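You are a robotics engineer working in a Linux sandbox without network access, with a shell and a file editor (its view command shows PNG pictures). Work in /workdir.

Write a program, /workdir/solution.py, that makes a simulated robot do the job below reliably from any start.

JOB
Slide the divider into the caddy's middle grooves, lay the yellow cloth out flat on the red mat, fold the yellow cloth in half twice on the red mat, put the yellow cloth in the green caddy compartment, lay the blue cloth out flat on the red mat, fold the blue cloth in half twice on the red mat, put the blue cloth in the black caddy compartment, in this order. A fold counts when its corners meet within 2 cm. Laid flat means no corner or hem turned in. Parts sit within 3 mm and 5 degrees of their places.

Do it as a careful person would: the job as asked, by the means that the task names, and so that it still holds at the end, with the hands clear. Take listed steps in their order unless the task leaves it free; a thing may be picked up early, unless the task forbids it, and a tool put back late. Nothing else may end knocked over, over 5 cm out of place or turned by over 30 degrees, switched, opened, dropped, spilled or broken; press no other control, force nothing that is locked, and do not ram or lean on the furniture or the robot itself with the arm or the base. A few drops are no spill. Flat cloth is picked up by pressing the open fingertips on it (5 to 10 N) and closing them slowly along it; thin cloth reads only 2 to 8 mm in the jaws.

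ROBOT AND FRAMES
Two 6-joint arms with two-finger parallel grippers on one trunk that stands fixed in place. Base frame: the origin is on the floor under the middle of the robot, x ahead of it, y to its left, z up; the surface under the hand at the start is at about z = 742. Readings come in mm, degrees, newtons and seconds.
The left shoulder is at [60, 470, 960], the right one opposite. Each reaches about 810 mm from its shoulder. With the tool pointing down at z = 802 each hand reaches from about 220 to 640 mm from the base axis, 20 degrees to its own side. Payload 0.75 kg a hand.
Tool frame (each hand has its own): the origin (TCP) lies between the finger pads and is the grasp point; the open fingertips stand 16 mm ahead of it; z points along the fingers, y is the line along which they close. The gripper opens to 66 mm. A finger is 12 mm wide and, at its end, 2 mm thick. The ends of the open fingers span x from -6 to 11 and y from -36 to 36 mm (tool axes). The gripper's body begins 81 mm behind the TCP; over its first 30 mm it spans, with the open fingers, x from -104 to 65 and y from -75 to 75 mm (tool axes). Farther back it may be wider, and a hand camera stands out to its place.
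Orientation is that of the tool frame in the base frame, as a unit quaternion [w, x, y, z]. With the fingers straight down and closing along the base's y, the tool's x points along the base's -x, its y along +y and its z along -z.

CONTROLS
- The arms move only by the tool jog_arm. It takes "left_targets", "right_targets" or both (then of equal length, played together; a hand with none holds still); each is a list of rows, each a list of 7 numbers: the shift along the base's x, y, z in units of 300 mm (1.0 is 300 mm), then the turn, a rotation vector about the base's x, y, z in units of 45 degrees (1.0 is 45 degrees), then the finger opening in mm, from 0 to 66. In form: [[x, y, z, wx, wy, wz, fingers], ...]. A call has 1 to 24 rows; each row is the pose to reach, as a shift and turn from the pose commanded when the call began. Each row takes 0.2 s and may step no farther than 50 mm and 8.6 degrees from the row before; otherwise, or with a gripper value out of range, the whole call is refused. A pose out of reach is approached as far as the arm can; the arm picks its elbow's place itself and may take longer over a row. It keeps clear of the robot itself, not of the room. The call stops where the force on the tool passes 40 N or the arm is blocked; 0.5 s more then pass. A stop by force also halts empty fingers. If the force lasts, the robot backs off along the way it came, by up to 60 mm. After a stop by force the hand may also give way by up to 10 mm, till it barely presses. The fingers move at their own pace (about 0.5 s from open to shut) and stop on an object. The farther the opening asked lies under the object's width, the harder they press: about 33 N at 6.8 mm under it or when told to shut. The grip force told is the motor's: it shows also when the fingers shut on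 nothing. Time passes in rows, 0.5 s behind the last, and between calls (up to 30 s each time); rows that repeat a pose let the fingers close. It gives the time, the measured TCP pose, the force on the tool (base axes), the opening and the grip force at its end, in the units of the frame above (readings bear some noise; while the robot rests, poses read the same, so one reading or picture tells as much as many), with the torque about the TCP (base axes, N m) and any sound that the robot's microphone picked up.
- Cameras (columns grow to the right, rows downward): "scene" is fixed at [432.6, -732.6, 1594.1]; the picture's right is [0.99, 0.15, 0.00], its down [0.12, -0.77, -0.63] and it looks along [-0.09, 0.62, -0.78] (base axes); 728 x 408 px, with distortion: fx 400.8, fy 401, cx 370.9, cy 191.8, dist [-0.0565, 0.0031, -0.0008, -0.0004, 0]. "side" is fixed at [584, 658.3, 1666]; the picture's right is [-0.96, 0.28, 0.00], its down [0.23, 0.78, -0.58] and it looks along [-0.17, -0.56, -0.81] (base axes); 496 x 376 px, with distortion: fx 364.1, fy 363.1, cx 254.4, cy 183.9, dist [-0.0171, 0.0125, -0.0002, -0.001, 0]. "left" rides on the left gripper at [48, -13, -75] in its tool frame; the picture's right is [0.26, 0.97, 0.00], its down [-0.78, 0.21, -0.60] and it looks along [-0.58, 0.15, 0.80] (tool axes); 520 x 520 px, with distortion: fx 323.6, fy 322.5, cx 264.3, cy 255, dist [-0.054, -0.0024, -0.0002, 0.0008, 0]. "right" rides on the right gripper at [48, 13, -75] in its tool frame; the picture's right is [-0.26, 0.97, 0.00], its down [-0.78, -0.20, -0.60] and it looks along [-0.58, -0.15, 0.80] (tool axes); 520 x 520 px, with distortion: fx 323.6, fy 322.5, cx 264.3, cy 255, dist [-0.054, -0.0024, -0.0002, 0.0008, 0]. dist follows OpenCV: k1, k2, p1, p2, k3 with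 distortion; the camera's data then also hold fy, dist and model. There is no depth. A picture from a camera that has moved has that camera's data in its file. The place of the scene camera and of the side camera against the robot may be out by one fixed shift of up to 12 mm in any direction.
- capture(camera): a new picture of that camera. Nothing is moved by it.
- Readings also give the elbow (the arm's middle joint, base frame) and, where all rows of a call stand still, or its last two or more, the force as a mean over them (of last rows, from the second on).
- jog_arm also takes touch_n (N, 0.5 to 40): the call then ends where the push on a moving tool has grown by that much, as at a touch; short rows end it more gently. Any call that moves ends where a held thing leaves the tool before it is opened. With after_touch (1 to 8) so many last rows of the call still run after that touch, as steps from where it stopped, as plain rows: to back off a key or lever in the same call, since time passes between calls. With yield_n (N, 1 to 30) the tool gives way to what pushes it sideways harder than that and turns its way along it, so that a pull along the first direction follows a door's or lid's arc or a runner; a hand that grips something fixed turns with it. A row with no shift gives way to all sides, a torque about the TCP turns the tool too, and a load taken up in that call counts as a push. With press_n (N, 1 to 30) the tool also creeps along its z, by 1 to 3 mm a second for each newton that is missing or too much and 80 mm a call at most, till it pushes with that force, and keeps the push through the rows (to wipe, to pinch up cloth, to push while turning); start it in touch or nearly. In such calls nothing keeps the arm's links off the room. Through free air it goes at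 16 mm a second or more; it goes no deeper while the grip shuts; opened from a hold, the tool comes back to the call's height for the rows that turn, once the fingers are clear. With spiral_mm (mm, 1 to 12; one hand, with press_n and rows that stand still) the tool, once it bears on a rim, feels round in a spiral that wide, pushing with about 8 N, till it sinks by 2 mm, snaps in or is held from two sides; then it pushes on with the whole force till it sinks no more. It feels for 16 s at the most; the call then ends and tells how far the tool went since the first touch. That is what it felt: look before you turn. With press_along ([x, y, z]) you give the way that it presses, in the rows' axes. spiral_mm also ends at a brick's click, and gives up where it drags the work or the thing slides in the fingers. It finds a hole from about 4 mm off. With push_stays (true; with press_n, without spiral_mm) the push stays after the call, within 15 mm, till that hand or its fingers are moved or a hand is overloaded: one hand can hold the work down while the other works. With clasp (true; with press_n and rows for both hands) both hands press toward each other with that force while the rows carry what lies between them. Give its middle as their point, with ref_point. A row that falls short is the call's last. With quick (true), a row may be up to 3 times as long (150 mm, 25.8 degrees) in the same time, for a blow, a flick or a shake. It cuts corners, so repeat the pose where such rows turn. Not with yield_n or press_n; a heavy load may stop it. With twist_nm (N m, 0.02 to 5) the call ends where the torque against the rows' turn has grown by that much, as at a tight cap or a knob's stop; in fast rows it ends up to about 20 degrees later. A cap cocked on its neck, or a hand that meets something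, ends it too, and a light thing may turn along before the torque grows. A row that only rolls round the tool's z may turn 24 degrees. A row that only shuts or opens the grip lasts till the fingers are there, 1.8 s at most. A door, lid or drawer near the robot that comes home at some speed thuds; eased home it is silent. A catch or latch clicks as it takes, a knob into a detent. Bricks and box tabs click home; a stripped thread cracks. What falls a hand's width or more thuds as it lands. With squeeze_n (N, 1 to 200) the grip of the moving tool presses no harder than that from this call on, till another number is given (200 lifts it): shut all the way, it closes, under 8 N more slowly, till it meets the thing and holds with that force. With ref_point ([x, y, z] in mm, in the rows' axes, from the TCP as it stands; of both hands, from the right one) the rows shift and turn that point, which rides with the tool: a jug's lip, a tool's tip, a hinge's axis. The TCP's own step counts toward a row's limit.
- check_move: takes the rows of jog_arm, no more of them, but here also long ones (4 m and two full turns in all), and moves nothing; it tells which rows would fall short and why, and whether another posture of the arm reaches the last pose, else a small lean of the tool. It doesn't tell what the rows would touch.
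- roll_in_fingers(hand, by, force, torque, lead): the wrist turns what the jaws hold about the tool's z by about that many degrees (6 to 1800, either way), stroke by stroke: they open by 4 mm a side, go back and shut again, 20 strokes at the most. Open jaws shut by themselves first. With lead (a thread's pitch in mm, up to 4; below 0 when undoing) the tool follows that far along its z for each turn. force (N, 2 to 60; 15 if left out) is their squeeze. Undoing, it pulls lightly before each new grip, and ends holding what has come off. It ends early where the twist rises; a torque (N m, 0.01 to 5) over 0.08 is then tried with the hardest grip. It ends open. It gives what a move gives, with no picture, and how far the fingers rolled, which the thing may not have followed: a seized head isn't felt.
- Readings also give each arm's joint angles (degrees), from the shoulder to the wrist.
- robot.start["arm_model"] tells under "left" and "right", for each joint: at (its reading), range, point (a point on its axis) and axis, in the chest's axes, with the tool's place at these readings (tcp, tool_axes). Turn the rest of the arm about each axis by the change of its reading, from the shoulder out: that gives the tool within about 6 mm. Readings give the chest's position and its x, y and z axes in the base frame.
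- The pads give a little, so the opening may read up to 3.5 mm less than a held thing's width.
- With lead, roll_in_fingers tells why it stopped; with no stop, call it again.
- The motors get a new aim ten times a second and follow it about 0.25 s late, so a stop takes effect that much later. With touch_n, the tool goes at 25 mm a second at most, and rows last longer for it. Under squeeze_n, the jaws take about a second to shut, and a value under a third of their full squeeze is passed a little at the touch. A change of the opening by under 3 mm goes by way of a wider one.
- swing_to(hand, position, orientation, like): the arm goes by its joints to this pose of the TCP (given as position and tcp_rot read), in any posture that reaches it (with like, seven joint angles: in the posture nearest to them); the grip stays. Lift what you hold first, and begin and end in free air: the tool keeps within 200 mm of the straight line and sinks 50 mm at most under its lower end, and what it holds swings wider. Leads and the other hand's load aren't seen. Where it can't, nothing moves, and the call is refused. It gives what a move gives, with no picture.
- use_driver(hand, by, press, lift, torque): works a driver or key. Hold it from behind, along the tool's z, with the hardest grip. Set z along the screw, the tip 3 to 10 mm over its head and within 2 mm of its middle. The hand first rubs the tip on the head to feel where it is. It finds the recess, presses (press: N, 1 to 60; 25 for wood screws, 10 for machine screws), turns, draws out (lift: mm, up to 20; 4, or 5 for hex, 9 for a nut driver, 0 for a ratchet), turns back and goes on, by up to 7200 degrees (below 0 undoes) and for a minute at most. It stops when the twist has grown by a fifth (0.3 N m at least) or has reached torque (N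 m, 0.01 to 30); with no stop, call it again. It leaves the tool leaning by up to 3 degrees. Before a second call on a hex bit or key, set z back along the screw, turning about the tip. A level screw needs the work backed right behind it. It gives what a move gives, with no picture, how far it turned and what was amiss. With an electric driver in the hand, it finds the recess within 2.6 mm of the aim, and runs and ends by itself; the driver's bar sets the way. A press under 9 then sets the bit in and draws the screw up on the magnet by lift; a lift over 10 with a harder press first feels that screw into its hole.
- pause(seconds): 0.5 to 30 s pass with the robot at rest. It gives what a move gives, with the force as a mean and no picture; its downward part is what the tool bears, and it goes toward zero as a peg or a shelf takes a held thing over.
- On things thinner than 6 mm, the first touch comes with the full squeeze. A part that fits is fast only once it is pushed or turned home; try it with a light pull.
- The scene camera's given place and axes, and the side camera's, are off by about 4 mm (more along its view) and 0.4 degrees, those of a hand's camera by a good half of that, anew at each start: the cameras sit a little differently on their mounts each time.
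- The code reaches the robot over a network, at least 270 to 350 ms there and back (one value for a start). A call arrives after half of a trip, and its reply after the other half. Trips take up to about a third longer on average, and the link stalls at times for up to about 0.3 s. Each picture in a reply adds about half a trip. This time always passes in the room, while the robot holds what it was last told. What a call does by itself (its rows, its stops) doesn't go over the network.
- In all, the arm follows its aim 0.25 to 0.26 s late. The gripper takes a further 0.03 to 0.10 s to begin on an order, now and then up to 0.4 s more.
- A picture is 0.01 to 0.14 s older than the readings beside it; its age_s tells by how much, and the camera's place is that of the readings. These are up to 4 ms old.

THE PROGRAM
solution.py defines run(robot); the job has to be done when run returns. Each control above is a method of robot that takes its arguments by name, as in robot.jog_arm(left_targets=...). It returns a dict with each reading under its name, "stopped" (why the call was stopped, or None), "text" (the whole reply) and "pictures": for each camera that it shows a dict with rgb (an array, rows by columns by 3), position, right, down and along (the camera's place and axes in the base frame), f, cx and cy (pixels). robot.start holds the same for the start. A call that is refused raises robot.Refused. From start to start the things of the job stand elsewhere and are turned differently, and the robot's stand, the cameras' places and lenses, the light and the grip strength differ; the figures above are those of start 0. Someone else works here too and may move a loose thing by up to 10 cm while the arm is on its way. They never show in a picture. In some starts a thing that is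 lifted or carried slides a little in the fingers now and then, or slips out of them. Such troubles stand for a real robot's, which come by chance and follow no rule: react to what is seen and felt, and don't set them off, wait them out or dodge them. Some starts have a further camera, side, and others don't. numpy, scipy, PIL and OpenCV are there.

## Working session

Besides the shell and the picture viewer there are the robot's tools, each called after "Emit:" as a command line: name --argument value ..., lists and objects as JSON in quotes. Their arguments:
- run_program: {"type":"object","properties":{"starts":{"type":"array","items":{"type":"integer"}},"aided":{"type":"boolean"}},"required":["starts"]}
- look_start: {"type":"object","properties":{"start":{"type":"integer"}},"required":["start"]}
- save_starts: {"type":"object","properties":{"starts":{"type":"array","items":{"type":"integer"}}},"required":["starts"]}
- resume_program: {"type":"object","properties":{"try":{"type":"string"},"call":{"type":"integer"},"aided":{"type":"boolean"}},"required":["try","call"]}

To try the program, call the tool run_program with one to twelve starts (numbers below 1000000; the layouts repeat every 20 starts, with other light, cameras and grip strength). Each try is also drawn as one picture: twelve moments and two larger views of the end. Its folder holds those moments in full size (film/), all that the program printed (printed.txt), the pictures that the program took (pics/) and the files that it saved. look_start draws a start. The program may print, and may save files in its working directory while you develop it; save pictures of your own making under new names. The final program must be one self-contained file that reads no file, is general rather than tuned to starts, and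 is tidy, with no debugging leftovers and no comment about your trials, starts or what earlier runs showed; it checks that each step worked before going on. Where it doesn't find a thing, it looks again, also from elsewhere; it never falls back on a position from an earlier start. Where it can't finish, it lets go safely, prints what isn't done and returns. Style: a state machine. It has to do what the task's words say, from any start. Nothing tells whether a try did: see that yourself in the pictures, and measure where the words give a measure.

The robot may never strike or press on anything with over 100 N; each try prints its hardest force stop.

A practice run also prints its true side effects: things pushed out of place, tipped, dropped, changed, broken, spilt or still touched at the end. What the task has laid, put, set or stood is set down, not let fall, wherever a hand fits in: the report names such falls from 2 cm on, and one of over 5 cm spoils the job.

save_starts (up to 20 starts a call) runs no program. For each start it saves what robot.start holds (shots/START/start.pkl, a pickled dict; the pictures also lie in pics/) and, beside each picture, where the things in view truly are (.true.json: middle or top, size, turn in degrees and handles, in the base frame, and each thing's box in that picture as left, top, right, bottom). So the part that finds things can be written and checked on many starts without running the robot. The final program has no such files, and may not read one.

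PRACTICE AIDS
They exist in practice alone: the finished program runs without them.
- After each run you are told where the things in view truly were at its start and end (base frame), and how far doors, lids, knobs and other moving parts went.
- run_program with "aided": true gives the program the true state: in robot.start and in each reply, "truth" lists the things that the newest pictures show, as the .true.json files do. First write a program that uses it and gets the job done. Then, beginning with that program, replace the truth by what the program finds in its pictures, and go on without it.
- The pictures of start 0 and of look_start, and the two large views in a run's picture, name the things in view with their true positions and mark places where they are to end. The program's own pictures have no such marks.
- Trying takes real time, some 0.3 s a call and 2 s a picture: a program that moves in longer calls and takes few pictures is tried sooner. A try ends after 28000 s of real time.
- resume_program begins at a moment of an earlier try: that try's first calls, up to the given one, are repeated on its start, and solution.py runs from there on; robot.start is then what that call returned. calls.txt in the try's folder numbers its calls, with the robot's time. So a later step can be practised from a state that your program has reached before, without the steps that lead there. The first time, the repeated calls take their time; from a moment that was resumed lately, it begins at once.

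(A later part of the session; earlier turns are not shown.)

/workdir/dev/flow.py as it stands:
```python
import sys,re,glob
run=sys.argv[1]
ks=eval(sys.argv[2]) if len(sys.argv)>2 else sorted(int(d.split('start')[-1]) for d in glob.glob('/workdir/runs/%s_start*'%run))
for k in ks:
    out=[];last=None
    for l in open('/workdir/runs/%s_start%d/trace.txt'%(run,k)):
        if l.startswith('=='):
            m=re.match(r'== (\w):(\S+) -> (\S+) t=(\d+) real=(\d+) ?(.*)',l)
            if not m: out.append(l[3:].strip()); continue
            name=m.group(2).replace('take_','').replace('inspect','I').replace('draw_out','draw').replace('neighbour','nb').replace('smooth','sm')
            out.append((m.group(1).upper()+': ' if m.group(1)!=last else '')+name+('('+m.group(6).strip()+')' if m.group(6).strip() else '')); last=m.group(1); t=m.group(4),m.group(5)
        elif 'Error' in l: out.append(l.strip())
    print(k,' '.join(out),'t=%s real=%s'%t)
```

Emit:
run_program --starts '[120,121,122,123,124,125,126,127,128,129,130,131]' --aided true

```text
start 120: the program ran to its end; ended at 615 s after 293 calls; force stops 0; side effects: none; picture: runs/021_start120/film.png
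truly, at the start (base frame, mm): divider middle [337.0, -197.0, 770.0], turned 7.0 degrees; yellow cloth middle [369.0, 370.0, 761.0]; red mat top [450.0, 50.0, 742.0], turned -90.0 degrees; green caddy compartment top [347.0, -355.0, 747.0], turned -90.0 degrees; blue cloth middle [588.0, 385.0, 757.0]; black caddy compartment top [563.0, -355.0, 747.0], turned -90.0 degrees; slotted rest middle [337.0, -197.0, 749.0], turned 7.0 degrees
truly, at the end (base frame, mm): divider middle [455.0, -356.0, 771.0], turned 90.0 degrees; yellow cloth middle [477.0, 17.0, 743.0]; red mat top [450.0, 50.0, 742.0], turned -90.0 degrees; green caddy compartment top [347.0, -356.0, 747.0], turned -90.0 degrees; blue cloth middle [588.0, 385.0, 757.0]; black caddy compartment top [563.0, -357.0, 747.0], turned -90.0 degrees; wooden caddy middle [455.0, -356.0, 761.0], turned -90.0 degrees; battery tea light middle [320.0, -610.0, 758.0], turned -90.0 degrees; slotted rest middle [338.0, -200.0, 749.0], turned 8.0 degrees; house wall middle [320.0, -705.0, 771.0], turned -90.0 degrees; toadstool roof middle [490.0, -665.0, 768.0], turned -90.0 degrees
Not done: laying out, folding and stowing the yellow cloth; laying out, folding and stowing the blue cloth

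start 121: the program ran to its end; ended at 611 s after 281 calls; force stops 0; side effects: none; picture: runs/021_start121/film.png
truly, at the start (base frame, mm): divider middle [334.0, -242.0, 770.0], turned 2.0 degrees; yellow cloth middle [319.0, 320.0, 761.0]; red mat top [400.0, 0.0, 742.0], turned -90.0 degrees; green caddy compartment top [297.0, -405.0, 747.0], turned -90.0 degrees; blue cloth middle [538.0, 335.0, 757.0]; black caddy compartment top [513.0, -405.0, 747.0], turned -90.0 degrees; slotted rest middle [334.0, -242.0, 749.0], turned 2.0 degrees; wooden caddy middle [405.0, -405.0, 761.0], turned -90.0 degrees
truly, at the end (base frame, mm): divider middle [405.0, -407.0, 771.0], turned 90.0 degrees; yellow cloth middle [436.0, -1.0, 743.0]; red mat top [400.0, 0.0, 742.0], turned -90.0 degrees; green caddy compartment top [296.0, -406.0, 747.0], turned -90.0 degrees; blue cloth middle [538.0, 335.0, 757.0]; black caddy compartment top [512.0, -406.0, 747.0], turned -90.0 degrees; wooden caddy middle [404.0, -406.0, 761.0], turned -90.0 degrees; slotted rest middle [334.0, -243.0, 749.0], turned 2.0 degrees; battery tea light middle [270.0, -660.0, 758.0], turned -90.0 degrees; toadstool roof middle [440.0, -715.0, 768.0], turned -90.0 degrees
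Not done: laying out, folding and stowing the yellow cloth; laying out, folding and stowing the blue cloth

start 122: the program ran to its end; ended at 615 s after 269 calls; force stops 0; side effects: none; picture: runs/021_start122/film.png
truly, at the start (base frame, mm): divider middle [328.0, -244.0, 770.0], turned 5.0 degrees; yellow cloth middle [319.0, 320.0, 761.0]; red mat top [400.0, 0.0, 742.0], turned -90.0 degrees; green caddy compartment top [297.0, -405.0, 747.0], turned -90.0 degrees; blue cloth middle [538.0, 335.0, 757.0]; black caddy compartment top [513.0, -405.0, 747.0], turned -90.0 degrees; slotted rest middle [328.0, -244.0, 749.0], turned 5.0 degrees; wooden caddy middle [405.0, -405.0, 761.0], turned -90.0 degrees
truly, at the end (base frame, mm): divider middle [405.0, -408.0, 771.0], turned 90.0 degrees; yellow cloth middle [554.0, -116.0, 754.0]; red mat top [400.0, 0.0, 742.0], turned -90.0 degrees; green caddy compartment top [297.0, -407.0, 747.0], turned -90.0 degrees; blue cloth middle [538.0, 335.0, 757.0]; black caddy compartment top [513.0, -407.0, 747.0], turned -90.0 degrees; wooden caddy middle [405.0, -407.0, 761.0], turned -90.0 degrees; slotted rest middle [328.0, -243.0, 749.0], turned 5.0 degrees; battery tea light middle [270.0, -660.0, 758.0], turned -90.0 degrees
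Not done: laying out, folding and stowing the yellow cloth; laying out, folding and stowing the blue cloth

start 123: the program ran to its end; ended at 611 s after 258 calls; force stops 0; side effects: none; picture: runs/021_start123/film.png
truly, at the start (base frame, mm): divider middle [308.0, -247.0, 770.0], turned -5.0 degrees; yellow cloth middle [319.0, 320.0, 761.0]; red mat top [400.0, 0.0, 742.0], turned -90.0 degrees; green caddy compartment top [297.0, -405.0, 747.0], turned -90.0 degrees; blue cloth middle [538.0, 335.0, 757.0]; black caddy compartment top [513.0, -405.0, 747.0], turned -90.0 degrees; slotted rest middle [308.0, -247.0, 749.0], turned -5.0 degrees; wooden caddy middle [405.0, -405.0, 761.0], turned -90.0 degrees
truly, at the end (base frame, mm): divider middle [403.0, -404.0, 771.0], turned 90.0 degrees; yellow cloth middle [346.0, 22.0, 749.0]; red mat top [400.0, 0.0, 742.0], turned -90.0 degrees; green caddy compartment top [294.0, -405.0, 747.0], turned -90.0 degrees; blue cloth middle [538.0, 335.0, 757.0]; black caddy compartment top [510.0, -405.0, 747.0], turned -90.0 degrees; wooden caddy middle [402.0, -405.0, 761.0], turned -90.0 degrees; slotted rest middle [307.0, -251.0, 749.0], turned -6.0 degrees; battery tea light middle [270.0, -660.0, 758.0], turned -90.0 degrees; toadstool roof middle [440.0, -715.0, 768.0], turned -90.0 degrees
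Not done: laying out, folding and stowing the yellow cloth; laying out, folding and stowing the blue cloth

start 124: the program ran to its end; ended at 621 s after 274 calls; force stops 0; side effects: none; picture: runs/021_start124/film.png
truly, at the start (base frame, mm): divider middle [459.0, -195.0, 770.0], turned 5.0 degrees; yellow cloth middle [369.0, 370.0, 761.0]; red mat top [450.0, 50.0, 742.0], turned -90.0 degrees; green caddy compartment top [347.0, -355.0, 747.0], turned -90.0 degrees; blue cloth middle [588.0, 385.0, 757.0]; black caddy compartment top [563.0, -355.0, 747.0], turned -90.0 degrees; slotted rest middle [459.0, -195.0, 749.0], turned 5.0 degrees; wooden caddy middle [455.0, -355.0, 761.0], turned -90.0 degrees
truly, at the end (base frame, mm): divider middle [452.0, -365.0, 771.0], turned 90.0 degrees; yellow cloth middle [577.0, 95.0, 757.0]; red mat top [450.0, 50.0, 742.0], turned -90.0 degrees; green caddy compartment top [344.0, -364.0, 747.0], turned -90.0 degrees; blue cloth middle [588.0, 385.0, 757.0]; black caddy compartment top [560.0, -366.0, 747.0], turned -90.0 degrees; wooden caddy middle [452.0, -365.0, 761.0], turned -90.0 degrees; battery tea light middle [320.0, -610.0, 758.0], turned -90.0 degrees; slotted rest middle [459.0, -198.0, 749.0], turned 5.0 degrees; toadstool roof middle [490.0, -665.0, 768.0], turned -90.0 degrees; house wall middle [320.0, -705.0, 771.0], turned -90.0 degrees
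Not done: laying out, folding and stowing the yellow cloth; laying out, folding and stowing the blue cloth

start 125: the program ran to its end; ended at 631 s after 263 calls; force stops 0; side effects: none; picture: runs/021_start125/film.png
truly, at the start (base frame, mm): divider middle [311.0, -255.0, 770.0], turned 1.0 degrees; yellow cloth middle [319.0, 320.0, 761.0]; red mat top [400.0, 0.0, 742.0], turned -90.0 degrees; green caddy compartment top [297.0, -405.0, 747.0], turned -90.0 degrees; blue cloth middle [538.0, 335.0, 757.0]; black caddy compartment top [513.0, -405.0, 747.0], turned -90.0 degrees; slotted rest middle [311.0, -255.0, 749.0], turned 1.0 degrees; wooden caddy middle [405.0, -405.0, 761.0], turned -90.0 degrees
truly, at the end (base frame, mm): divider middle [405.0, -406.0, 771.0], turned 90.0 degrees; yellow cloth middle [601.0, -97.0, 755.0]; red mat top [400.0, 0.0, 742.0], turned -90.0 degrees; green caddy compartment top [296.0, -405.0, 747.0], turned -90.0 degrees; blue cloth middle [538.0, 335.0, 757.0]; black caddy compartment top [512.0, -405.0, 747.0], turned -90.0 degrees; wooden caddy middle [404.0, -405.0, 761.0], turned -90.0 degrees; slotted rest middle [310.0, -256.0, 749.0], turned 1.0 degrees; battery tea light middle [270.0, -660.0, 758.0], turned -90.0 degrees
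Not done: laying out, folding and stowing the yellow cloth; laying out, folding and stowing the blue cloth

start 126: the program ran to its end; ended at 633 s after 284 calls; force stops 0; side effects: none; picture: runs/021_start126/film.png
truly, at the start (base frame, mm): divider middle [385.0, -253.0, 770.0], turned 9.0 degrees; yellow cloth middle [319.0, 320.0, 761.0]; red mat top [400.0, 0.0, 742.0], turned -90.0 degrees; green caddy compartment top [297.0, -405.0, 747.0], turned -90.0 degrees; blue cloth middle [538.0, 335.0, 757.0]; black caddy compartment top [513.0, -405.0, 747.0], turned -90.0 degrees; slotted rest middle [385.0, -253.0, 749.0], turned 9.0 degrees; wooden caddy middle [405.0, -405.0, 761.0], turned -90.0 degrees
truly, at the end (base frame, mm): divider middle [402.0, -405.0, 771.0], turned 90.0 degrees; yellow cloth middle [484.0, -11.0, 747.0]; red mat top [400.0, 0.0, 742.0], turned -90.0 degrees; green caddy compartment top [294.0, -405.0, 747.0], turned -90.0 degrees; blue cloth middle [538.0, 335.0, 757.0]; black caddy compartment top [510.0, -406.0, 747.0], turned -90.0 degrees; wooden caddy middle [402.0, -406.0, 761.0], turned -90.0 degrees; slotted rest middle [385.0, -252.0, 749.0], turned 9.0 degrees; battery tea light middle [270.0, -660.0, 758.0], turned -90.0 degrees; toadstool roof middle [440.0, -715.0, 768.0], turned -90.0 degrees
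Not done: laying out, folding and stowing the yellow cloth; laying out, folding and stowing the blue cloth

start 127: the program ran to its end; ended at 117 s after 69 calls; force stops 0; side effects: none; picture: runs/021_start127/film.png
truly, at the start (base frame, mm): divider middle [372.0, -253.0, 770.0], turned -2.0 degrees; yellow cloth middle [319.0, 320.0, 761.0]; red mat top [400.0, 0.0, 742.0], turned -90.0 degrees; green caddy compartment top [297.0, -405.0, 747.0], turned -90.0 degrees; blue cloth middle [538.0, 335.0, 757.0]; black caddy compartment top [513.0, -405.0, 747.0], turned -90.0 degrees; slotted rest middle [372.0, -253.0, 749.0], turned -2.0 degrees; wooden caddy middle [405.0, -405.0, 761.0], turned -90.0 degrees
truly, at the end (base frame, mm): divider middle [372.0, -253.0, 770.0], turned -2.0 degrees; yellow cloth middle [319.0, 320.0, 761.0]; red mat top [400.0, 0.0, 742.0], turned -90.0 degrees; green caddy compartment top [297.0, -405.0, 747.0], turned -90.0 degrees; blue cloth middle [538.0, 335.0, 757.0]; black caddy compartment top [513.0, -405.0, 747.0], turned -90.0 degrees; wooden caddy middle [405.0, -405.0, 761.0], turned -90.0 degrees; slotted rest middle [372.0, -253.0, 749.0], turned -2.0 degrees; battery tea light middle [270.0, -660.0, 758.0], turned -90.0 degrees; toadstool roof middle [440.0, -715.0, 768.0], turned -90.0 degrees
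Not done: sliding the divider into the caddy's middle grooves; laying out, folding and stowing the yellow cloth; laying out, folding and stowing the blue cloth

start 128: the program ran to its end; ended at 627 s after 307 calls; force stops 0; side effects: none; picture: runs/021_start128/film.png
truly, at the start (base frame, mm): divider middle [326.0, -246.0, 770.0], turned -8.0 degrees; yellow cloth middle [319.0, 320.0, 761.0]; red mat top [400.0, 0.0, 742.0], turned -90.0 degrees; green caddy compartment top [297.0, -405.0, 747.0], turned -90.0 degrees; blue cloth middle [538.0, 335.0, 757.0]; black caddy compartment top [513.0, -405.0, 747.0], turned -90.0 degrees; slotted rest middle [326.0, -246.0, 749.0], turned -8.0 degrees; wooden caddy middle [405.0, -405.0, 761.0], turned -90.0 degrees
truly, at the end (base frame, mm): divider middle [404.0, -408.0, 771.0], turned 90.0 degrees; yellow cloth middle [276.0, -390.0, 758.0]; red mat top [400.0, 0.0, 742.0], turned -90.0 degrees; green caddy compartment top [296.0, -407.0, 747.0], turned -90.0 degrees; blue cloth middle [527.0, 71.0, 756.0]; black caddy compartment top [512.0, -407.0, 747.0], turned -90.0 degrees; wooden caddy middle [404.0, -407.0, 761.0], turned -90.0 degrees; slotted rest middle [325.0, -248.0, 749.0], turned -8.0 degrees; battery tea light middle [270.0, -660.0, 758.0], turned -90.0 degrees; toadstool roof middle [440.0, -715.0, 768.0], turned -90.0 degrees
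Not done: laying out, folding and stowing the blue cloth

start 129: the program ran to its end; ended at 654 s after 293 calls; force stops 1, the hardest at 40 N; side effects: none; picture: runs/021_start129/film.png
truly, at the start (base frame, mm): divider middle [356.0, -261.0, 770.0], turned 1.0 degrees; yellow cloth middle [319.0, 320.0, 761.0]; red mat top [400.0, 0.0, 742.0], turned -90.0 degrees; green caddy compartment top [297.0, -405.0, 747.0], turned -90.0 degrees; blue cloth middle [538.0, 335.0, 757.0]; black caddy compartment top [513.0, -405.0, 747.0], turned -90.0 degrees; slotted rest middle [356.0, -261.0, 749.0], turned 1.0 degrees; wooden caddy middle [405.0, -405.0, 761.0], turned -90.0 degrees
truly, at the end (base frame, mm): divider middle [404.0, -409.0, 771.0], turned 90.0 degrees; yellow cloth middle [292.0, -373.0, 765.0]; red mat top [400.0, 0.0, 742.0], turned -90.0 degrees; green caddy compartment top [296.0, -408.0, 747.0], turned -90.0 degrees; blue cloth middle [538.0, 335.0, 757.0]; black caddy compartment top [512.0, -408.0, 747.0], turned -90.0 degrees; wooden caddy middle [404.0, -408.0, 761.0], turned -90.0 degrees; slotted rest middle [355.0, -262.0, 749.0], turned 1.0 degrees; battery tea light middle [270.0, -660.0, 758.0], turned -90.0 degrees; toadstool roof middle [440.0, -715.0, 768.0], turned -90.0 degrees
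Not done: laying out, folding and stowing the blue cloth

start 130: the program ran to its end; ended at 614 s after 266 calls; force stops 0; side effects: none; picture: runs/021_start130/film.png
truly, at the start (base frame, mm): divider middle [356.0, -254.0, 770.0], turned -8.0 degrees; yellow cloth middle [319.0, 320.0, 761.0]; red mat top [400.0, 0.0, 742.0], turned -90.0 degrees; green caddy compartment top [297.0, -405.0, 747.0], turned -90.0 degrees; blue cloth middle [538.0, 335.0, 757.0]; black caddy compartment top [513.0, -405.0, 747.0], turned -90.0 degrees; slotted rest middle [356.0, -254.0, 749.0], turned -8.0 degrees; wooden caddy middle [405.0, -405.0, 761.0], turned -90.0 degrees
truly, at the end (base frame, mm): divider middle [404.0, -407.0, 771.0], turned 90.0 degrees; yellow cloth middle [347.0, 12.0, 756.0]; red mat top [400.0, 0.0, 742.0], turned -90.0 degrees; green caddy compartment top [296.0, -406.0, 747.0], turned -90.0 degrees; blue cloth middle [538.0, 335.0, 757.0]; black caddy compartment top [512.0, -406.0, 747.0], turned -90.0 degrees; wooden caddy middle [404.0, -406.0, 761.0], turned -90.0 degrees; slotted rest middle [356.0, -255.0, 749.0], turned -9.0 degrees; battery tea light middle [270.0, -660.0, 758.0], turned -90.0 degrees; toadstool roof middle [440.0, -715.0, 768.0], turned -90.0 degrees
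Not done: laying out, folding and stowing the yellow cloth; laying out, folding and stowing the blue cloth

start 131: the program ran to its end; ended at 618 s after 258 calls; force stops 0; side effects: none; picture: runs/021_start131/film.png
truly, at the start (base frame, mm): divider middle [333.0, -190.0, 770.0], turned 1.0 degrees; yellow cloth middle [369.0, 370.0, 761.0]; red mat top [450.0, 50.0, 742.0], turned -90.0 degrees; green caddy compartment top [347.0, -355.0, 747.0], turned -90.0 degrees; blue cloth middle [588.0, 385.0, 757.0]; black caddy compartment top [563.0, -355.0, 747.0], turned -90.0 degrees; slotted rest middle [333.0, -190.0, 749.0], turned 1.0 degrees; wooden caddy middle [455.0, -355.0, 761.0], turned -90.0 degrees
truly, at the end (base frame, mm): divider middle [454.0, -358.0, 771.0], turned 90.0 degrees; yellow cloth middle [548.0, 20.0, 750.0]; red mat top [450.0, 50.0, 742.0], turned -90.0 degrees; green caddy compartment top [346.0, -357.0, 747.0], turned -90.0 degrees; blue cloth middle [588.0, 385.0, 757.0]; black caddy compartment top [562.0, -358.0, 747.0], turned -90.0 degrees; wooden caddy middle [454.0, -357.0, 761.0], turned -90.0 degrees; battery tea light middle [320.0, -610.0, 758.0], turned -90.0 degrees; slotted rest middle [333.0, -192.0, 749.0], turned 1.0 degrees; toadstool roof middle [490.0, -665.0, 768.0], turned -90.0 degrees; house wall middle [320.0, -705.0, 771.0], turned -90.0 degrees
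Not done: laying out, folding and stowing the yellow cloth; laying out, folding and stowing the blue cloth
```

```bash
cd /workdir; python3 dev/flow.py 021 | sed 's/np.float64//g' | cut -c1-2600
```

```text
120 D: find_mat1 find1 grasp1 carry1 insert1 check1 check1 Y: I1(24k [158 182 173 149] m58 r27) any1 draw1 tail1((1.1, (-0.2), 237)) draw2 tail2((3.7, (1.4), 306)) draw3 tail3((2.0, (0.7), 323)) draw4 tail4((1.2, (1.1), 305)) draw5 tail5((2.6, (1.0), 219)) draw6 tail6((1.4, (0.5), 251)) nb1 I2(61k [375 246 194 217] m43 r47) sm1 I3(76k [299 261 293 258] m15 r11) unroll1 I4(86k [296 294 298 295] m16 r12) pull1 I5(87k [298 297 296 294] m17 r12) rub1 I6(85k [304 303 284 283] m15 r11) unroll2 I7(87k [299 295 291 297] m14 r10) pull2 I8(88k [301 298 293 298] m15 r11) sm2 I9(76k [299 249 296 270] m16 r12) unroll3 I10(87k [297 297 298 297] m13 r10) pull3 I11(88k [299 298 297 298] m13 r9) rub2 I12(86k [304 305 285 285] m17 r13) unroll4 I13(87k [298 297 293 296] m13 r9) pull4 I14(88k [301 299 295 298] m14 r10) sm3 I15(76k [298 269 292 247] m14 r16) unroll5 CLOCK I16 t=608 real=1677
121 D: find_mat1 find1 grasp1 carry1 insert1 check1 check1 Y: I1(25k [158 191 179 145] m61 r27) any1 draw1 tail1((1.1, (-0.2), 229)) draw2 tail2((2.4, (0.7), 273)) draw3 tail3((2.5, (0.8), 300)) draw4 tail4((2.8, (0.6), 289)) draw5 tail5((3.1, (1.5), 261)) draw6 tail6((2.8, (0.6), 261)) draw7 tail7((3.0, (0.8), 311)) draw8 tail8((3.1, (-0.0), 278)) nb1 I2(67k [332 258 205 252] m30 r32) sm1 I3(70k [288 250 282 242] m17 r14) unroll1 I4(86k [292 295 298 295] m19 r13) pull1 I5(85k [292 295 297 291] m20 r14) rub1 I6(86k [295 295 297 293] m14 r10) unroll2 I7(87k [299 295 296 296] m12 r9) pull2 I8(88k [300 299 295 297] m13 r10) sm2 I9(77k [299 264 292 261] m16 r11) unroll3 I10(88k [299 297 298 297] m13 r9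) pull3 I11(88k [300 299 296 298] m15 r11) CLOCK rub2 t=602 real=1790
122 D: find_mat1 find1 grasp1 carry1 insert1 check1 check1 Y: I1(25k [155 184 179 147] m61 r28) any1 draw1 tail1((1.3, (-0.3), 241)) draw2 tail2((1.8, (0.9), 261)) draw3 tail3((1.3, (-0.3), 327)) nb1 I2(83k [289 306 290 270] m13 r9) sm1 I3(76k [284 268 295 261] m6 r8) unroll1 I4(87k [298 295 296 297] m5 r4) fold_once1({'bite': 32, 'arc': 0.8, 'rise': 8, 'two': True, 'rub': 0, 'short': 22}) check_once1(42.9k [142 294 139 295] b[4 3 5 8]) I5(42k [154 322 145 268] m23 r28) any2 draw4 tail4((1.0, (-0.2), 339)) draw5 tail5((0.6, (-0.1), 280)) nb2 I6(56k [236 175 234 312] m37 r37) any3 draw6 tail6((2.3, (0.9), 231)) draw7 tail7((0.8, (0.0), 202)) CLOCK draw8 t=605 real=1805
123 D: find_mat1 find1 grasp1 carry1 insert1 check1 check1 Y: I1(25k [153 185 178 143] m59 r27) any1 draw1 tail1((2.1, (0.2), 190)) draw2 tail2(None) draw3 tail3(None) draw4 tail4(None) draw5 tail5((2.8, (2.7), 194)) draw6 tail6((3.6, (4.5), 186)) draw7 tail7(None) I2(17k [136 211 102 115] m33 r28) any2 draw8 tail8((3.2, (0.8), 301)) draw9 tail9((1.8, (1.2), 300)) draw10 tail10((2.1, (1.5), 269)) draw11 tail11((1.1, (4.3), 248)) draw12 tail12((2.8, (1.0), 255)) draw13 tail13((2.9, (1.4), 282)) draw14 tail14((1.3, (2.2), 261)) draw15 tail15((2.0, (1.0), 279)) draw16 tail16((1.4, (0.7), 244)) draw17 tail17((1.4, (0.5), 260)) nb1 CLOCK draw18 t=600 real=2050
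124 D: find_mat1 find1 grasp1 carry1 insert1 check1 check1 Y: I1(24k [155 191 180 142] m62 r28) any1 draw1 tail1((1.3, (-0.2), 232)) tail2((1.3, (-0.2), 233)) tail3((1.4, (-0.3), 234)) tail4((1.3, (-0.3), 234)) tail5((1.3, (-0.3), 234)) tail6((1.3, (-0.3), 234)) tail7((1.4, (-0.3), 234)) tail8((1.3, (-0.2), 234)) tail9((1.2, (-0.2), 234)) draw2 tail10((2.8, (0.9), 318)) draw3 tail11((2.5, (0.7), 302)) draw4 tail12((2.5, (0.9), 325)) draw5 tail13((1.7, (1.9), 237)) draw6 tail14((1.2, (1.1), 274)) nb1 I2(38k [ 82 277 263 179] m45 r57) any2 draw7 tail15((5.9, (0.2), 315)) draw8 tail16((3.8, (1.4), 294)) draw9 tail17((1.0, (0.6), 283)) draw10 tail18((1.7, (0.3), 275)) CLOCK draw11 t=607 real=1962
125 D: find_mat1 find1 grasp1 carry1 insert1 check1 check1 Y: I1(26k [162 182 182 152] m59 r27) any1 draw1 tail1((1.1, (-0.2), 236)) draw2 tail2((1.6, (1.8), 249)) draw3 tail3((1.9, (-0.3), 313)) nb1 I2(57k [287 187 238 246] m16 r41) any2 draw4 tail4((2.5, (0.8), 203)) draw5 tail5(None) draw6 tail6((4.1, (3.2), 172)) draw7 tail7((5.5, (1.4), 292)) draw8 tail8((3.0, (6.4), 264)) draw9 tail9((5.0, (0.0), 238)) draw10 tail10((5.6, (0.3), 227)) I3(21k [152 228 129 198] m33 r24) any3 draw11 tail11(None) draw12 tail12(None) draw13 tail13((4.8, (1.4), 233)) draw14 tail14((1.2, (0.8), 181)) CLOCK draw15 t=620 real=2094
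126 D: find_mat1 find1 grasp1 carry1 insert1 reseat1 carry2 insert2 check1 check1 Y: I1(25k [157 183 177 146] m55 r26) any1 draw1 tail1((1.3, (-0.3), 248)) draw2 tail2((1.2, (0.7), 293)) draw3 tail3((2.0, (-0.4), 324)) nb1 I2(80k [295 286 280 279] m14 r10) sm1 I3(74k [294 253 293 258] m9 r8) unroll1 I4(87k [297 294 298 299] m7 r4) pull1 I5(88k [299 297 296 298] m7 r5) fold_once1({'bite': 32, 'arc': 0.8, 'rise': 25, 'two': True, 'rub': 0, 'short': 22}) check_once1(44.3k [138 291 143 301] b[5 7 3 4]) fold_twice1 I6(40k [140 284 156 259] m17 r15) any2 draw4 tail4((2.0, (-0.4), 310)) draw5 tail5((1.1, (-0.0), 284)) draw6 tail6((1.0, (-0.2), 276)) nb2 CLOCK I7 t=627 real=1804
127 D: find_mat1 find1 find2 find3 find4 find5 find6 find7 find8 find8 t=110 real=179
128 D: find_mat1 find1 grasp1 carry1 insert1 check1 check1 Y: I1(25k [156 185 181 145] m60 r27) any1 draw1 tail1((1.1, (-0.2), 227)) tail2((1.1, (-0.2), 227)) tail3((1.1, (-0.2), 227)) tail4((1.1, (-0.2), 226)) tail5((1.2, (-0.2), 227)) tail6((1.1, (-0.2), 227)) tail7((1.2, (-0.2), 225)) tail8((1.1, (-0.2), 226)) tail9((1.1, (-0.2), 227)) tail10((1.1, (-0.2), 227)) tail11((1.2, (-0.2), 227)) draw2 tail12((1.3, (0.6), 305)) draw3 tail13((1.8, (-0.3), 324)) nb1 I2(73k [290 255 287 259] m18 r12) sm1 I3(75k [277 245 303 277] m14 r10) unroll1 I4(87k [292 294 299 298] m9 r7) pull1 I5(87k [288 296 299 298] m8 r5) fold_once1({'bite': 32, 'arc': 0.55, 'rise': 8, 'two': True, 'rub': 0, 'short': 22}) check_once1(45.1k [136 295 147 301] b[3 7 4 7]) fold_twice1 check_twice1(22.6k [141 143 147 138] b[ 2  5 15  5] [[14.0, -16.0], [-2.0, -7.0]]) stow1 check_stowed1(24.2k [148  91 163 200] b[15  4 26 33]) check_stowed1 B: I1(28k [171 145 152 200] m29 r27) any1 draw1 CLOCK tail1 t=615 real=1799
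129 D: find_mat1 find1 grasp1 carry1 insert1 check1 check1 Y: I1(25k [151 185 179 143] m59 r27) any1 draw1 tail1(None) draw2 tail2((1.2, (-0.2), 219)) draw3 tail3((2.4, (0.9), 311)) draw4 tail4((2.3, (1.0), 310)) draw5 tail5((2.7, (0.8), 252)) draw6 tail6((2.2, (0.5), 289)) draw7 tail7((1.5, (-0.2), 278)) nb1 I2(79k [287 292 271 283] m19 r14) sm1 I3(72k [288 260 285 246] m20 r14) unroll1 I4(83k [298 278 291 288] m10 r10) pull1 I5(87k [298 295 294 297] m20 r14) rub1 I6(87k [301 293 296 297] m13 r9) unroll2 I7(87k [299 294 295 293] m9 r8) fold_once1({'bite': 39, 'arc': 0.55, 'rise': 8, 'two': True, 'rub': 25, 'short': 22}) check_once1(43.5k [136 293 141 302] b[3 7 3 3]) fold_twice1 check_twice1(23.1k [147 154 145 131] b[ 2  5 21  4] [[22.0, -23.0], [25.0, -10.0]]) stow1 check_stowed1(24.5k [221 105 163 129] b[22 11 26 20]) check_stowed1 CLOCK B: I1 t=648 real=1872
130 D: find_mat1 find1 grasp1 carry1 insert1 check1 check1 Y: I1(24k [159 188 167 142] m56 r25) any1 draw1 tail1((1.2, (-0.2), 240)) draw2 tail2((1.5, (-0.0), 310)) nb1 draw3 tail3((3.0, (1.0), 290)) draw4 tail4((3.2, (0.7), 212)) draw5 tail5((4.0, (0.6), 323)) draw6 tail6((2.8, (0.7), 316)) draw7 tail7((3.4, (-0.4), 315)) draw8 tail8((3.5, (1.6), 287)) draw9 tail9((1.6, (1.2), 252)) nb2 draw10 tail10((0.5, (-0.1), 334)) nb3 draw11 tail11((0.8, (2.3), 306)) draw12 tail12((1.5, (0.7), 294)) draw13 tail13((2.7, (1.4), 334)) draw14 tail14((3.3, (1.8), 313)) draw15 tail15((2.3, (1.0), 309)) draw16 tail16((2.1, (-0.2), 227)) CLOCK nb4 t=604 real=1931
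131 D: find_mat1 find1 grasp1 carry1 insert1 check1 check1 Y: I1(24k [160 190 177 142] m60 r26) any1 draw1 tail1((1.0, (-0.2), 249)) draw2 tail2((5.4, (1.4), 304)) draw3 tail3((1.8, (0.6), 298)) draw4 tail4((1.3, (0.3), 333)) nb1 I2(68k [276 252 274 248] m27 r24) any2 draw5 tail5((1.6, (0.2), 239)) draw6 tail6((1.8, (0.9), 197)) draw7 tail7((1.6, (0.5), 150)) draw8 I3(26k [184 176 121 183] m23 r27) any3 draw9 tail8((0.9, (0.2), 222)) draw10 tail9((2.0, (0.1), 262)) draw11 tail10((1.7, (1.4), 178)) draw12 tail11((1.0, (0.1), 252)) nb2 CLOCK I4 t=608 real=1941
```

```bash
cd /workdir; cat src/d1_cloth_sight.py; cat dev/show.py dev/charts2.py dev/lib.py
```

```text
# ---------------------------------------------------------------- the cloth as seen from above

class Chart:
    """Where a cloth lies, from several views, on a grid of millimetres in the mat's frame."""

    LOW = np.array([-270, -222])
    HIGH = np.array([330, 520])

    def __init__(self, mat, colour, views, z=MAT_Z + 1.5):
        self.mat = mat
        local = np.stack(np.meshgrid(*map(np.arange, self.LOW, self.HIGH), indexing="ij"), axis=-1)
        points = np.concatenate([mat.world(local), np.full((*local.shape[:2], 1), z)], axis=-1)
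        on_mat = (np.abs(local) < MAT_HALF - 2).all(axis=-1)
        cloth_votes, bare_votes = np.zeros((2, *on_mat.shape))
        for view in views:
            seen = view.colours_at(points)
            cloth = self.cloth_in(seen, colour)
            other = seen.is_blue() if colour == "yellow" else seen.is_yellow()
            bare = ~cloth & (seen.is_mat() | other | (seen.is_table() & ~on_mat))
            weight = view.sharpness_at(points)
            cloth_votes += weight * cloth
            bare_votes += weight * bare
        self.bare = bare_votes * 1.5 > cloth_votes
        self.mask = ndimage.binary_fill_holes(largest_part(morph(cloth_votes > bare_votes * 1.5, cv2.MORPH_OPEN, 2)))
        self.area = int(self.mask.sum())
        self.middle = mat.world(np.argwhere(self.mask).mean(axis=0) + self.LOW) if self.area else None

    @staticmethod
    def cloth_in(seen, colour):
        if colour == "yellow":
            core = morph(seen.is_yellow(), cv2.MORPH_OPEN, 2)
            return morph(core, cv2.MORPH_DILATE, 4) & (seen.blue < -0.55) & (seen.bright > 25)
        core = morph(morph(seen.is_blue(), cv2.MORPH_OPEN, 2), cv2.MORPH_CLOSE, 11) & ~seen.is_mat()
        rim = morph(core, cv2.MORPH_DILATE, 4) & morph(seen.is_mat(), cv2.MORPH_DILATE, 6)
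        return core | (rim & (seen.red < 0.28) & (seen.bright > 50))

    def cells(self, xy):
        return np.moveaxis(self.mat.local(xy) - self.LOW, -1, 0)

    def covers(self, xy):
        return ndimage.map_coordinates(self.mask, self.cells(np.atleast_2d(xy)), order=0)

    def is_bare(self, xy):
        return ndimage.map_coordinates(self.bare, self.cells(np.atleast_2d(xy)), order=0)

    def has_left(self, earlier):
        """Whether the cloth has gone from where an earlier chart showed it."""
        return (morph(earlier.mask, cv2.MORPH_ERODE, 15) & self.bare).sum() > 1200

    def outline(self):
        """Points a millimetre apart, anticlockwise, and whether bare ground is seen next to each."""
        contour = max(cv2.findContours(self.mask.astype(np.uint8), cv2.RETR_EXTERNAL, cv2.CHAIN_APPROX_NONE)[0], key=len)
        points = self.mat.world(contour[:, 0, ::-1] + self.LOW)
        if cv2.contourArea(points.astype(np.float32), oriented=True) < 0:
            points = points[::-1]
        points = ndimage.gaussian_filter1d(points, 1.5, axis=0, mode="wrap")
        points = np.vstack([points, points[:1]])
        run = np.r_[0, np.cumsum(np.linalg.norm(np.diff(points, axis=0), axis=1))]
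        points = np.column_stack([np.interp(np.arange(run[-1]), run, points[:, k]) for k in (0, 1)])
        along = np.roll(points, -3, axis=0) - np.roll(points, 3, axis=0)
        outward = along[:, ::-1] * [1, -1] / np.linalg.norm(along, axis=1, keepdims=True)
        return points + 0.5 * outward, self.is_bare(points + 6 * outward)

    def corners(self):
        points, free = self.outline()
        ahead, behind = np.roll(points, -22, axis=0) - points, points - np.roll(points, 22, axis=0)
        bend = wrap(np.degrees(np.arctan2(ahead[:, 1], ahead[:, 0]) - np.arctan2(behind[:, 1], behind[:, 0])))
        peaks = np.nonzero((bend > 35) & (bend == ndimage.maximum_filter1d(bend, 45, mode="wrap")))[0]
        return [Corner(np.roll(points, -k, axis=0), np.roll(free, -k)) for k in peaks]


def fit_line(points):
    middle = points.mean(axis=0)
    way = np.linalg.svd(points - middle, full_matrices=False)[2][0]
    way = way * np.sign(way @ (points[-1] - points[0]))
    return middle, way, float(np.std((points - middle) @ left_of(way)))


def meeting(point, way, other_point, other_way):
    return point + way * ((other_point - point) @ left_of(other_way)) / (way @ left_of(other_way) + 1e-9)


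class Corner:
    """A point of the outline with the two edges that leave it; the cloth lies to the left of the first."""

    def __init__(self, points, free):
        sides = points, np.roll(points[::-1], 1, axis=0)
        lines = [fit_line(side[5:38]) for side in sides]
        self.edges = [line[1] for line in lines]
        self.angle = (heading(self.edges[1]) - heading(self.edges[0])) % 360
        crossing = meeting(*lines[0][:2], *lines[1][:2])
        self.bluntness = length(crossing - points[0]) + lines[0][2] + lines[1][2]
        self.tip = crossing if length(crossing - points[0]) < 7 else points[0]
        self.inward = toward(heading(self.edges[0]) + self.angle / 2)
        self.free = float(np.r_[free[:38], free[-38:]].mean())
        self.runs = [self.straight_run(side) for side in sides]

    @staticmethod
    def straight_run(side):
        """The farthest point to which the outline keeps near a straight line."""
        end = 30
        for k in range(35, min(len(side) // 2, 420), 5):
            if np.abs((side[:k] - side[0]) @ left_of(unit(side[k] - side[0]))).max() > 4 + 0.025 * k:
                break
            end = k
        return side[end]

    @property
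    def doubt(self):
        """Near zero for a true corner of the cloth that lies flat."""
        return abs(self.angle - 90) / 20 + self.bluntness / 4 + 4 * (1 - self.free)


class Quad:
    """The four-sided figure nearest to a cloth's outline; side k runs anticlockwise from corner k."""

    def __init__(self, chart):
        points, free = chart.outline()
        box = cv2.boxPoints(cv2.minAreaRect(points.astype(np.float32))).astype(float)
        if cv2.contourArea(box.astype(np.float32), oriented=True) < 0:
            box = box[::-1]
        lines = [self.side_near(points, start, end) for start, end in zip(box, np.roll(box, -1, axis=0))]
        corners = np.array([meeting(*lines[k - 1], *lines[k]) for k in range(4)])
        self.corners = np.roll(corners, -int(np.argmin(corners[:, 0] + np.roll(corners[:, 0], -1))), axis=0)
        self.edges = np.roll(self.corners, -1, axis=0) - self.corners
        self.sides = np.linalg.norm(self.edges, axis=1)
        self.middles = self.corners + self.edges / 2
        self.missing = np.linalg.norm(points - self.corners[:, None], axis=2).min(axis=1)
        depths = [(points - corner) @ left_of(unit(edge)) for corner, edge in zip(self.corners, self.edges)]
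        self.ragged = float(np.abs(np.min(depths, axis=0)).max())
        self.free = float(free.mean())

    @staticmethod
    def side_near(points, start, end):
        way = unit(end - start)
        share, depth = (points - start) @ way / length(end - start), (points - start) @ left_of(way)
        near = (np.abs(share - 0.5) < 0.42) & (depth < 0.4 * depth.max())
        return fit_line(points[near])[:2] if near.sum() > 10 else (start, way)


class Folded:
    """A folded cloth's four tips, numbered like a Quad's corners, and the middles of its edges."""

    def __init__(self, chart):
        points, free = chart.outline()
        (x, y), self.size, angle = cv2.minAreaRect(points.astype(np.float32))
        ways = [toward(wrap(angle, 90) + 135 + 90 * k) for k in range(4)]
        places = [int(np.argmax(points @ way)) for way in ways]
        self.tips = points[places]
        self.sides = np.linalg.norm(np.roll(self.tips, -1, axis=0) - self.tips, axis=1)
        self.middles, self.inwards, self.bulges = [], [], []
        for start, end in zip(places, np.roll(places, -1)):
            edge = np.roll(points, -start, axis=0)[:(end - start) % len(points) + 1]
            along = unit(edge[-1] - edge[0])
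            self.middles.append(edge[np.argmin(np.abs((edge - (edge[0] + edge[-1]) / 2) @ along))])
            self.inwards.append(left_of(along))
            self.bulges.append(float(np.abs((edge - edge[0]) @ left_of(along)).max()))
        self.free = float(free.mean())
import sys; sys.path.insert(0,'/workdir/dev')
from lib import *
def pics(run, pats, cams=None, half=330, centre=(450,20,880)):
    out=[]
    for k,p,r in caps(run):
        if any(re.search(t, r['tag']) for t in pats) and (cams is None or k in cams):
            im=p['rgb'][:,:,::-1].copy()
            if k in('scene','side'):
                u,v=proj(p,[centre])[0]; h=int(half*p['f']/np.linalg.norm(np.array(centre)-p['position']))
                im=cv2.getRectSubPix(im,(2*h,2*h),(float(u),float(v))); im=cv2.resize(im,(520,520),interpolation=cv2.INTER_CUBIC)
            cv2.putText(im,'%s %s %s'%(run.split('start')[-1],k[:2],r['tag']),(5,28),0,0.95,(0,255,0),2)
            out.append(im)
    return out
import re
if __name__=='__main__':
    ims=[]
    for k in eval(sys.argv[2]):
        ims+=pics('/workdir/runs/%s_start%d'%(sys.argv[1],k),sys.argv[3].split(','),sys.argv[6].split(',') if len(sys.argv)>6 else None)
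    grid(ims,int(sys.argv[4]),'/workdir/pics/o.png',int(sys.argv[5]))
import sys; sys.path.insert(0,'/workdir/dev')
from charts import *
# inspect charts with the pinch marks of the state that follows
ims=[]
for k in eval(sys.argv[2]):
    run='/workdir/runs/%s_start%d'%(sys.argv[1],k); sts=states(run)
    for i,st in enumerate(sts):
        if any(re.search(t,st) for t in sys.argv[3].split(',')):
            nxt=sts[i+1] if i+1<len(sts) else st
            im=chart_img(run,st,scale=float(sys.argv[5]),marks_from=nxt)
            if im is not None:
                cv2.putText(im,'>'+nxt[2:],(5,im.shape[0]-8),0,0.6,(255,255,255),2); ims.append(im)
grid(ims,int(sys.argv[4]),'/workdir/pics/o.png')
import glob
for _f in sorted(glob.glob('/workdir/src/*.py')):
    exec(compile(open(_f).read(), _f, 'exec'))
from tools import *
def qmat(q): return Rotation.from_quat([q[1], q[2], q[3], q[0]]).as_matrix()
def truth_of(i):
    d = {}
    for f in glob.glob(f'/workdir/shots/{i % 20}/pics/*.true.json'):
        for t in json.load(open(f))['things']: d[t['name']] = t
    return d
np.set_printoptions(suppress=True, precision=2, linewidth=170)
def view_of(p): return View(p, p.get('cast'))
def fix_casts(run):
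    first = {}; out = caps(run)
    for k, p, r in out: p['cast'] = first.setdefault(k, p.get('cast'))
    return out
def draw_chart(ch, views, scale=0.6, marks=()):
    local = np.stack(np.meshgrid(*map(np.arange, ch.LOW, ch.HIGH), indexing="ij"), axis=-1)
    pts = np.concatenate([ch.mat.world(local), np.full((*local.shape[:2], 1), 743.5)], axis=-1)
    acc = np.zeros((*pts.shape[:2], 3)); W = np.zeros(pts.shape[:2]) + 1e-12
    for v in views:
        px = v.project(pts.reshape(-1, 3)).astype(np.float32).reshape(*pts.shape[:2], 2)
        im = cv2.remap(v.rgb, px, None, cv2.INTER_CUBIC); c = v.colours_at(pts)
        good = (c.is_mat() | c.is_table() | c.is_blue() | (c.blue < -0.5) & (c.bright > 35) | (c.bright > 90))
        w = (v.sharpness_at(pts) * (0.02 * (c.bright > 0) + cv2.GaussianBlur(morph(good, cv2.MORPH_CLOSE, 4).astype(np.float32), (0, 0), 2))) ** 4
        acc += w[..., None] * im; W += w
    im = np.clip(acc / W[..., None] * 1.15, 0, 255).astype(np.uint8)[::-1, ::-1, ::-1].copy()
    def P(xy):
        c = ch.HIGH - 1 - ch.mat.local(xy); return (int(c[1]), int(c[0]))
    if ch.area > 500:
        o, free = ch.outline()
        for p, f in zip(o[::4], free[::4]): cv2.circle(im, P(p), 1, (0, 255, 0) if f else (255, 0, 255), -1)
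        for c in ch.corners():
            cv2.circle(im, P(c.tip), 6, (255, 255, 255), 1); cv2.putText(im, '%.0f/%.1f' % (c.angle, c.doubt), P(c.tip - 12 * c.inward), 0, 0.55, (255, 255, 255), 2)
    for m in marks: cv2.drawMarker(im, P(m), (255, 255, 0), 0, 14, 2)
    return cv2.resize(im, None, fx=scale, fy=scale, interpolation=cv2.INTER_AREA)
def mat_of(run):
    return Frame(**{k: v for k, v in pickle.load(open(sorted(glob.glob(run + '/cp_*.pkl'))[0], 'rb'))['mat'].items() if k != 'axes'})
def hand_view(p, r, hand):
    v = view_of(p); rd = r['reading']; raw = View(dict(p, **p['raw']))
    R = v.axes.T @ raw.axes; pos = v.position + R @ (np.array(rd[hand + '_position']) - raw.position); M = R @ qmat(rd[hand + '_tcp_rot'])
    for part in FINGER_PARTS + [0, rd[hand + '_opening'] / 2 - 1, 0]:
        for side in (1, -1): v.blank_out(pos + part * [1, side, 1] @ M.T)
    return v
def any_view(k, p, r): return hand_view(p, r, k) if k in HANDS else view_of(p)
```

```bash
cd /workdir; grep -A6 'take_tail2 ' runs/021_start124/trace.txt | cut -c1-220 | head -30; echo; cut -c1-200 runs/021_start127/trace.txt | head -40
```

```text
#87 y:take_tail2 see t=155.6 n12   | r tip[403.  -27.2 976.2] aim[408.  -34.9 993.8] yaw131 lean[7. 2.] F[6. 8. 1.] o64.5 g0
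#91 y:take_tail2 take t=161.4 n12   | r tip[406.9  -1.  854. ] aim[402.5   6.9 836.7] yaw55 lean[16. 17.] F[-1. -2.  2.] o48.5 g0
== y:take_tail2 -> take_tail t=161 real=357  (1.3, np.float64(-0.2), 233)
#93 y:take_tail3 see t=166.1 n12   | r tip[404.2 -27.2 974.9] aim[408.  -34.9 993.8] yaw131 lean[7. 2.] F[-1.  2. -3.] o64.4 g0
#97 y:take_tail3 take t=172.5 n12   | r tip[407.6  -0.2 853.8] aim[402.9   6.6 836.7] yaw56 lean[16. 17.] F[2. 1. 2.] o48.4 g0
== y:take_tail3 -> take_tail t=172 real=397  (1.4, np.float64(-0.3), 234)
#99 y:take_tail4 see t=177.1 n12   | r tip[404.2 -28.9 981. ] aim[408.  -34.9 993.8] yaw130 lean[7. 2.] F[-2. -2. -2.] o64.3 g0
#103 y:take_tail4 take t=183.2 n12   | r tip[407.6   0.8 852.6] aim[403.1   6.7 836.7] yaw56 lean[16. 18.] F[-0. -2.  2.] o48.4 g0
== y:take_tail4 -> take_tail t=183 real=437  (1.3, np.float64(-0.3), 234)

#3 d:find_mat1 _logged_cal.calibrate t=3.0 n5   | l tip[269.6 218.1 901.7] aim[268.3 215.7 900. ] yaw-34 lean[-0.  0.] F[ 4. -4. -0.] o66.2 g0 | r tip[ 215.9 -121.   899.6] aim[ 213.7 -119.9  900. ] y
#6 d:find_mat1 _logged_cal.calibrate t=6.6 n7   | l tip[376.9 223.1 883.8] aim[381.  226.8 879.9] yaw-71 lean[ 18. -16.] F[ 0. -0.  2.] o66.2 g0 | r tip[ 313.2 -164.9  880.5] aim[ 317.4 -167.2  880. ]
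#9 d:find_mat1 _logged_cal.calibrate t=10.7 n10   | l tip[588.1 204.1 890.4] aim[590.3 203.3 899.9] yaw-135 lean[ 8. -6.] F[-11.   6.  -1.] o66.2 g0 | r tip[ 520.4 -210.1  900.3] aim[ 523.1 -210.8  90
#12 d:find_mat1 _logged_cal.calibrate t=13.8 n5   | l tip[480.4 233.4 954.3] aim[473.4 232.4 959.8] yaw-106 lean[-0.  1.] F[ 8. -5.  1.] o66.2 g0 | r tip[ 410.  -203.9  953.5] aim[ 402.4 -201.9  959.6
#15 d:find_mat1 _logged_cal.calibrate t=17.2 n7   | l tip[ 314.   236.1 1071.6] aim[ 312.1  238.3 1063.9] yaw-62 lean[1. 0.] F[ 5. -4.  3.] o66.2 g0 | r tip[ 246.8 -155.1 1065. ] aim[ 247.8 -156.8 106
calibrated [389.1  23.8] [-1.7 -0.3  0.1  0.  -1.  11.8 20.7 46.9  0.4 -5.1  1.1 -0.9 -0.2 -0.1  0. ] [  0.7  -0.1   0.1  -2.9  -0.7  11.5 -45.7  12.6  -0.3  -2.8   0.5   0.6   0.    0.1   0. ] {'scen
== d:find_mat1 -> set_divider t=17 real=42  
#20 d:find1  t=20.7 n1   | r tip[ 246.1 -157.  1068.2] aim[ 246.3 -155.9 1064.7] yaw62 lean[ 0. -3.] F[-2. -3. -4.] o65.9 g0
#21 d:find1 see_caddy t=23.5 n10   | r tip[ 254.6 -272.7 1069.1] aim[ 252.  -276.2 1065.3] yaw1 lean[-18.  -2.] F[6. 3. 2.] o65.9 g0
#23 d:find1 see_caddy t=27.8 n14   | r tip[ 321.3 -391.4 1045.3] aim[ 323.8 -392.4 1044.8] yaw89 lean[ -3. -15.] F[5. 3. 3.] o65.9 g0
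== d:find1 -> find t=28 real=57  
#26 d:find2  t=31.4 n1   | r tip[ 319.6 -393.5 1045. ] aim[ 320.3 -391.7 1045.1] yaw89 lean[ -3. -16.] F[2. 1. 0.] o65.9 g0
#27 d:find2 see_caddy t=35.1 n14   | r tip[ 226.8 -238.7 1066.3] aim[ 227.  -233.2 1065.2] yaw-0 lean[-19.  -2.] F[-4. -4. -4.] o65.9 g0
#29 d:find2 see_caddy t=39.4 n14   | r tip[ 299.1 -342.8 1043.4] aim[ 298.8 -349.4 1044.9] yaw90 lean[ -3. -15.] F[6. 3. 2.] o65.9 g0
== d:find2 -> find t=39 real=74  
#32 d:find3  t=43.0 n1   | r tip[ 297.6 -345.9 1043.4] aim[ 298.2 -343.4 1043.3] yaw90 lean[ -3. -16.] F[ 0. -1.  0.] o65.9 g0
#33 d:find3 see_caddy t=46.6 n14   | r tip[ 229.  -319.  1066.3] aim[ 226.9 -319.6 1065.3] yaw1 lean[-19.  -2.] F[6. 2. 2.] o65.9 g0
#35 d:find3 see_caddy t=51.1 n14   | r tip[ 296.7 -434.4 1044.9] aim[ 298.8 -435.6 1044.8] yaw89 lean[ -3. -15.] F[6. 2. 2.] o65.9 g0
== d:find3 -> find t=51 real=92  
#38 d:find4  t=54.8 n1   | r tip[ 296.1 -435.5 1045.2] aim[ 295.7 -434.6 1044.7] yaw89 lean[ -3. -15.] F[2. 1. 1.] o65.9 g0
#39 d:find4 see_caddy t=58.5 n14   | r tip[ 300.2 -280.9 1063.3] aim[ 302.1 -275.9 1065.3] yaw-0 lean[-20.  -1.] F[-6. -4. -4.] o65.9 g0
#41 d:find4 see_caddy t=62.8 n14   | r tip[ 375.1 -385.9 1042.2] aim[ 373.9 -392.3 1044.8] yaw90 lean[ -2. -15.] F[6. 2. 3.] o65.9 g0
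== d:find4 -> find t=63 real=108  
#44 d:find5  t=66.3 n1   | r tip[ 372.6 -388.  1042.8] aim[ 374.2 -386.1 1042. ] yaw90 lean[ -3. -15.] F[-2. -0. -2.] o65.9 g0
#45 d:find5 see_caddy t=70.0 n14   | r tip[ 230.1 -236.2 1064.6] aim[ 227.  -233.2 1065.2] yaw-0 lean[-20.  -3.] F[ 2.  1. -1.] o65.9 g0
#47 d:find5 see_caddy t=74.3 n14   | r tip[ 295.5 -345.3 1047.9] aim[ 298.8 -349.4 1044.9] yaw90 lean[ -3. -15.] F[5. 5. 3.] o65.9 g0
== d:find5 -> find t=74 real=126  
#50 d:find6  t=78.1 n1   | r tip[ 295.1 -347.6 1048.1] aim[ 294.5 -345.8 1047.8] yaw90 lean[ -3. -15.] F[ 2.  1. -1.] o65.9 g0
#51 d:find6 see_caddy t=81.8 n14   | r tip[ 228.6 -320.  1065.7] aim[ 226.9 -319.6 1065.3] yaw1 lean[-19.  -2.] F[5. 3. 2.] o65.9 g0
#53 d:find6 see_caddy t=86.1 n14   | r tip[ 296.1 -433.3 1044.2] aim[ 298.8 -435.6 1044.8] yaw89 lean[ -3. -15.] F[5. 2. 2.] o65.9 g0
== d:find6 -> find t=86 real=143  
#56 d:find7  t=89.8 n1   | r tip[ 295.3 -434.5 1044.1] aim[ 295.  -433.5 1044. ] yaw89 lean[ -3. -15.] F[4. 2. 1.] o65.9 g0
#57 d:find7 see_caddy t=93.6 n14   | r tip[ 300.6 -281.4 1064.7] aim[ 302.1 -275.9 1065.3] yaw-0 lean[-20.  -2.] F[-6. -4. -4.] o65.9 g0
#59 d:find7 see_caddy t=97.8 n14   | r tip[ 375.  -385.4 1042. ] aim[ 373.9 -392.3 1044.8] yaw90 lean[ -3. -15.] F[7. 3. 3.] o65.9 g0
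== d:find7 -> find t=98 real=161  
#62 d:find8  t=101.7 n1   | r tip[ 372.4 -387.  1042.6] aim[ 374.1 -385.5 1041.8] yaw90 lean[ -4. -15.] F[-1. -1. -2.] o65.9 g0
#63 d:find8 see_caddy t=105.4 n14   | r tip[ 231.  -237.4 1065.2] aim[ 227.  -233.2 1065.2] yaw-0 lean[-19.  -3.] F[6. 2. 2.] o65.9 g0
#65 d:find8 see_caddy t=109.6 n14   | r tip[ 294.7 -344.6 1046. ] aim[ 298.8 -349.4 1044.9] yaw90 lean[ -3. -15.] F[5. 4. 2.] o65.9 g0
== d:find8 -> find t=110 real=179  
== d:find8 -> give_up t=110 real=179  
```

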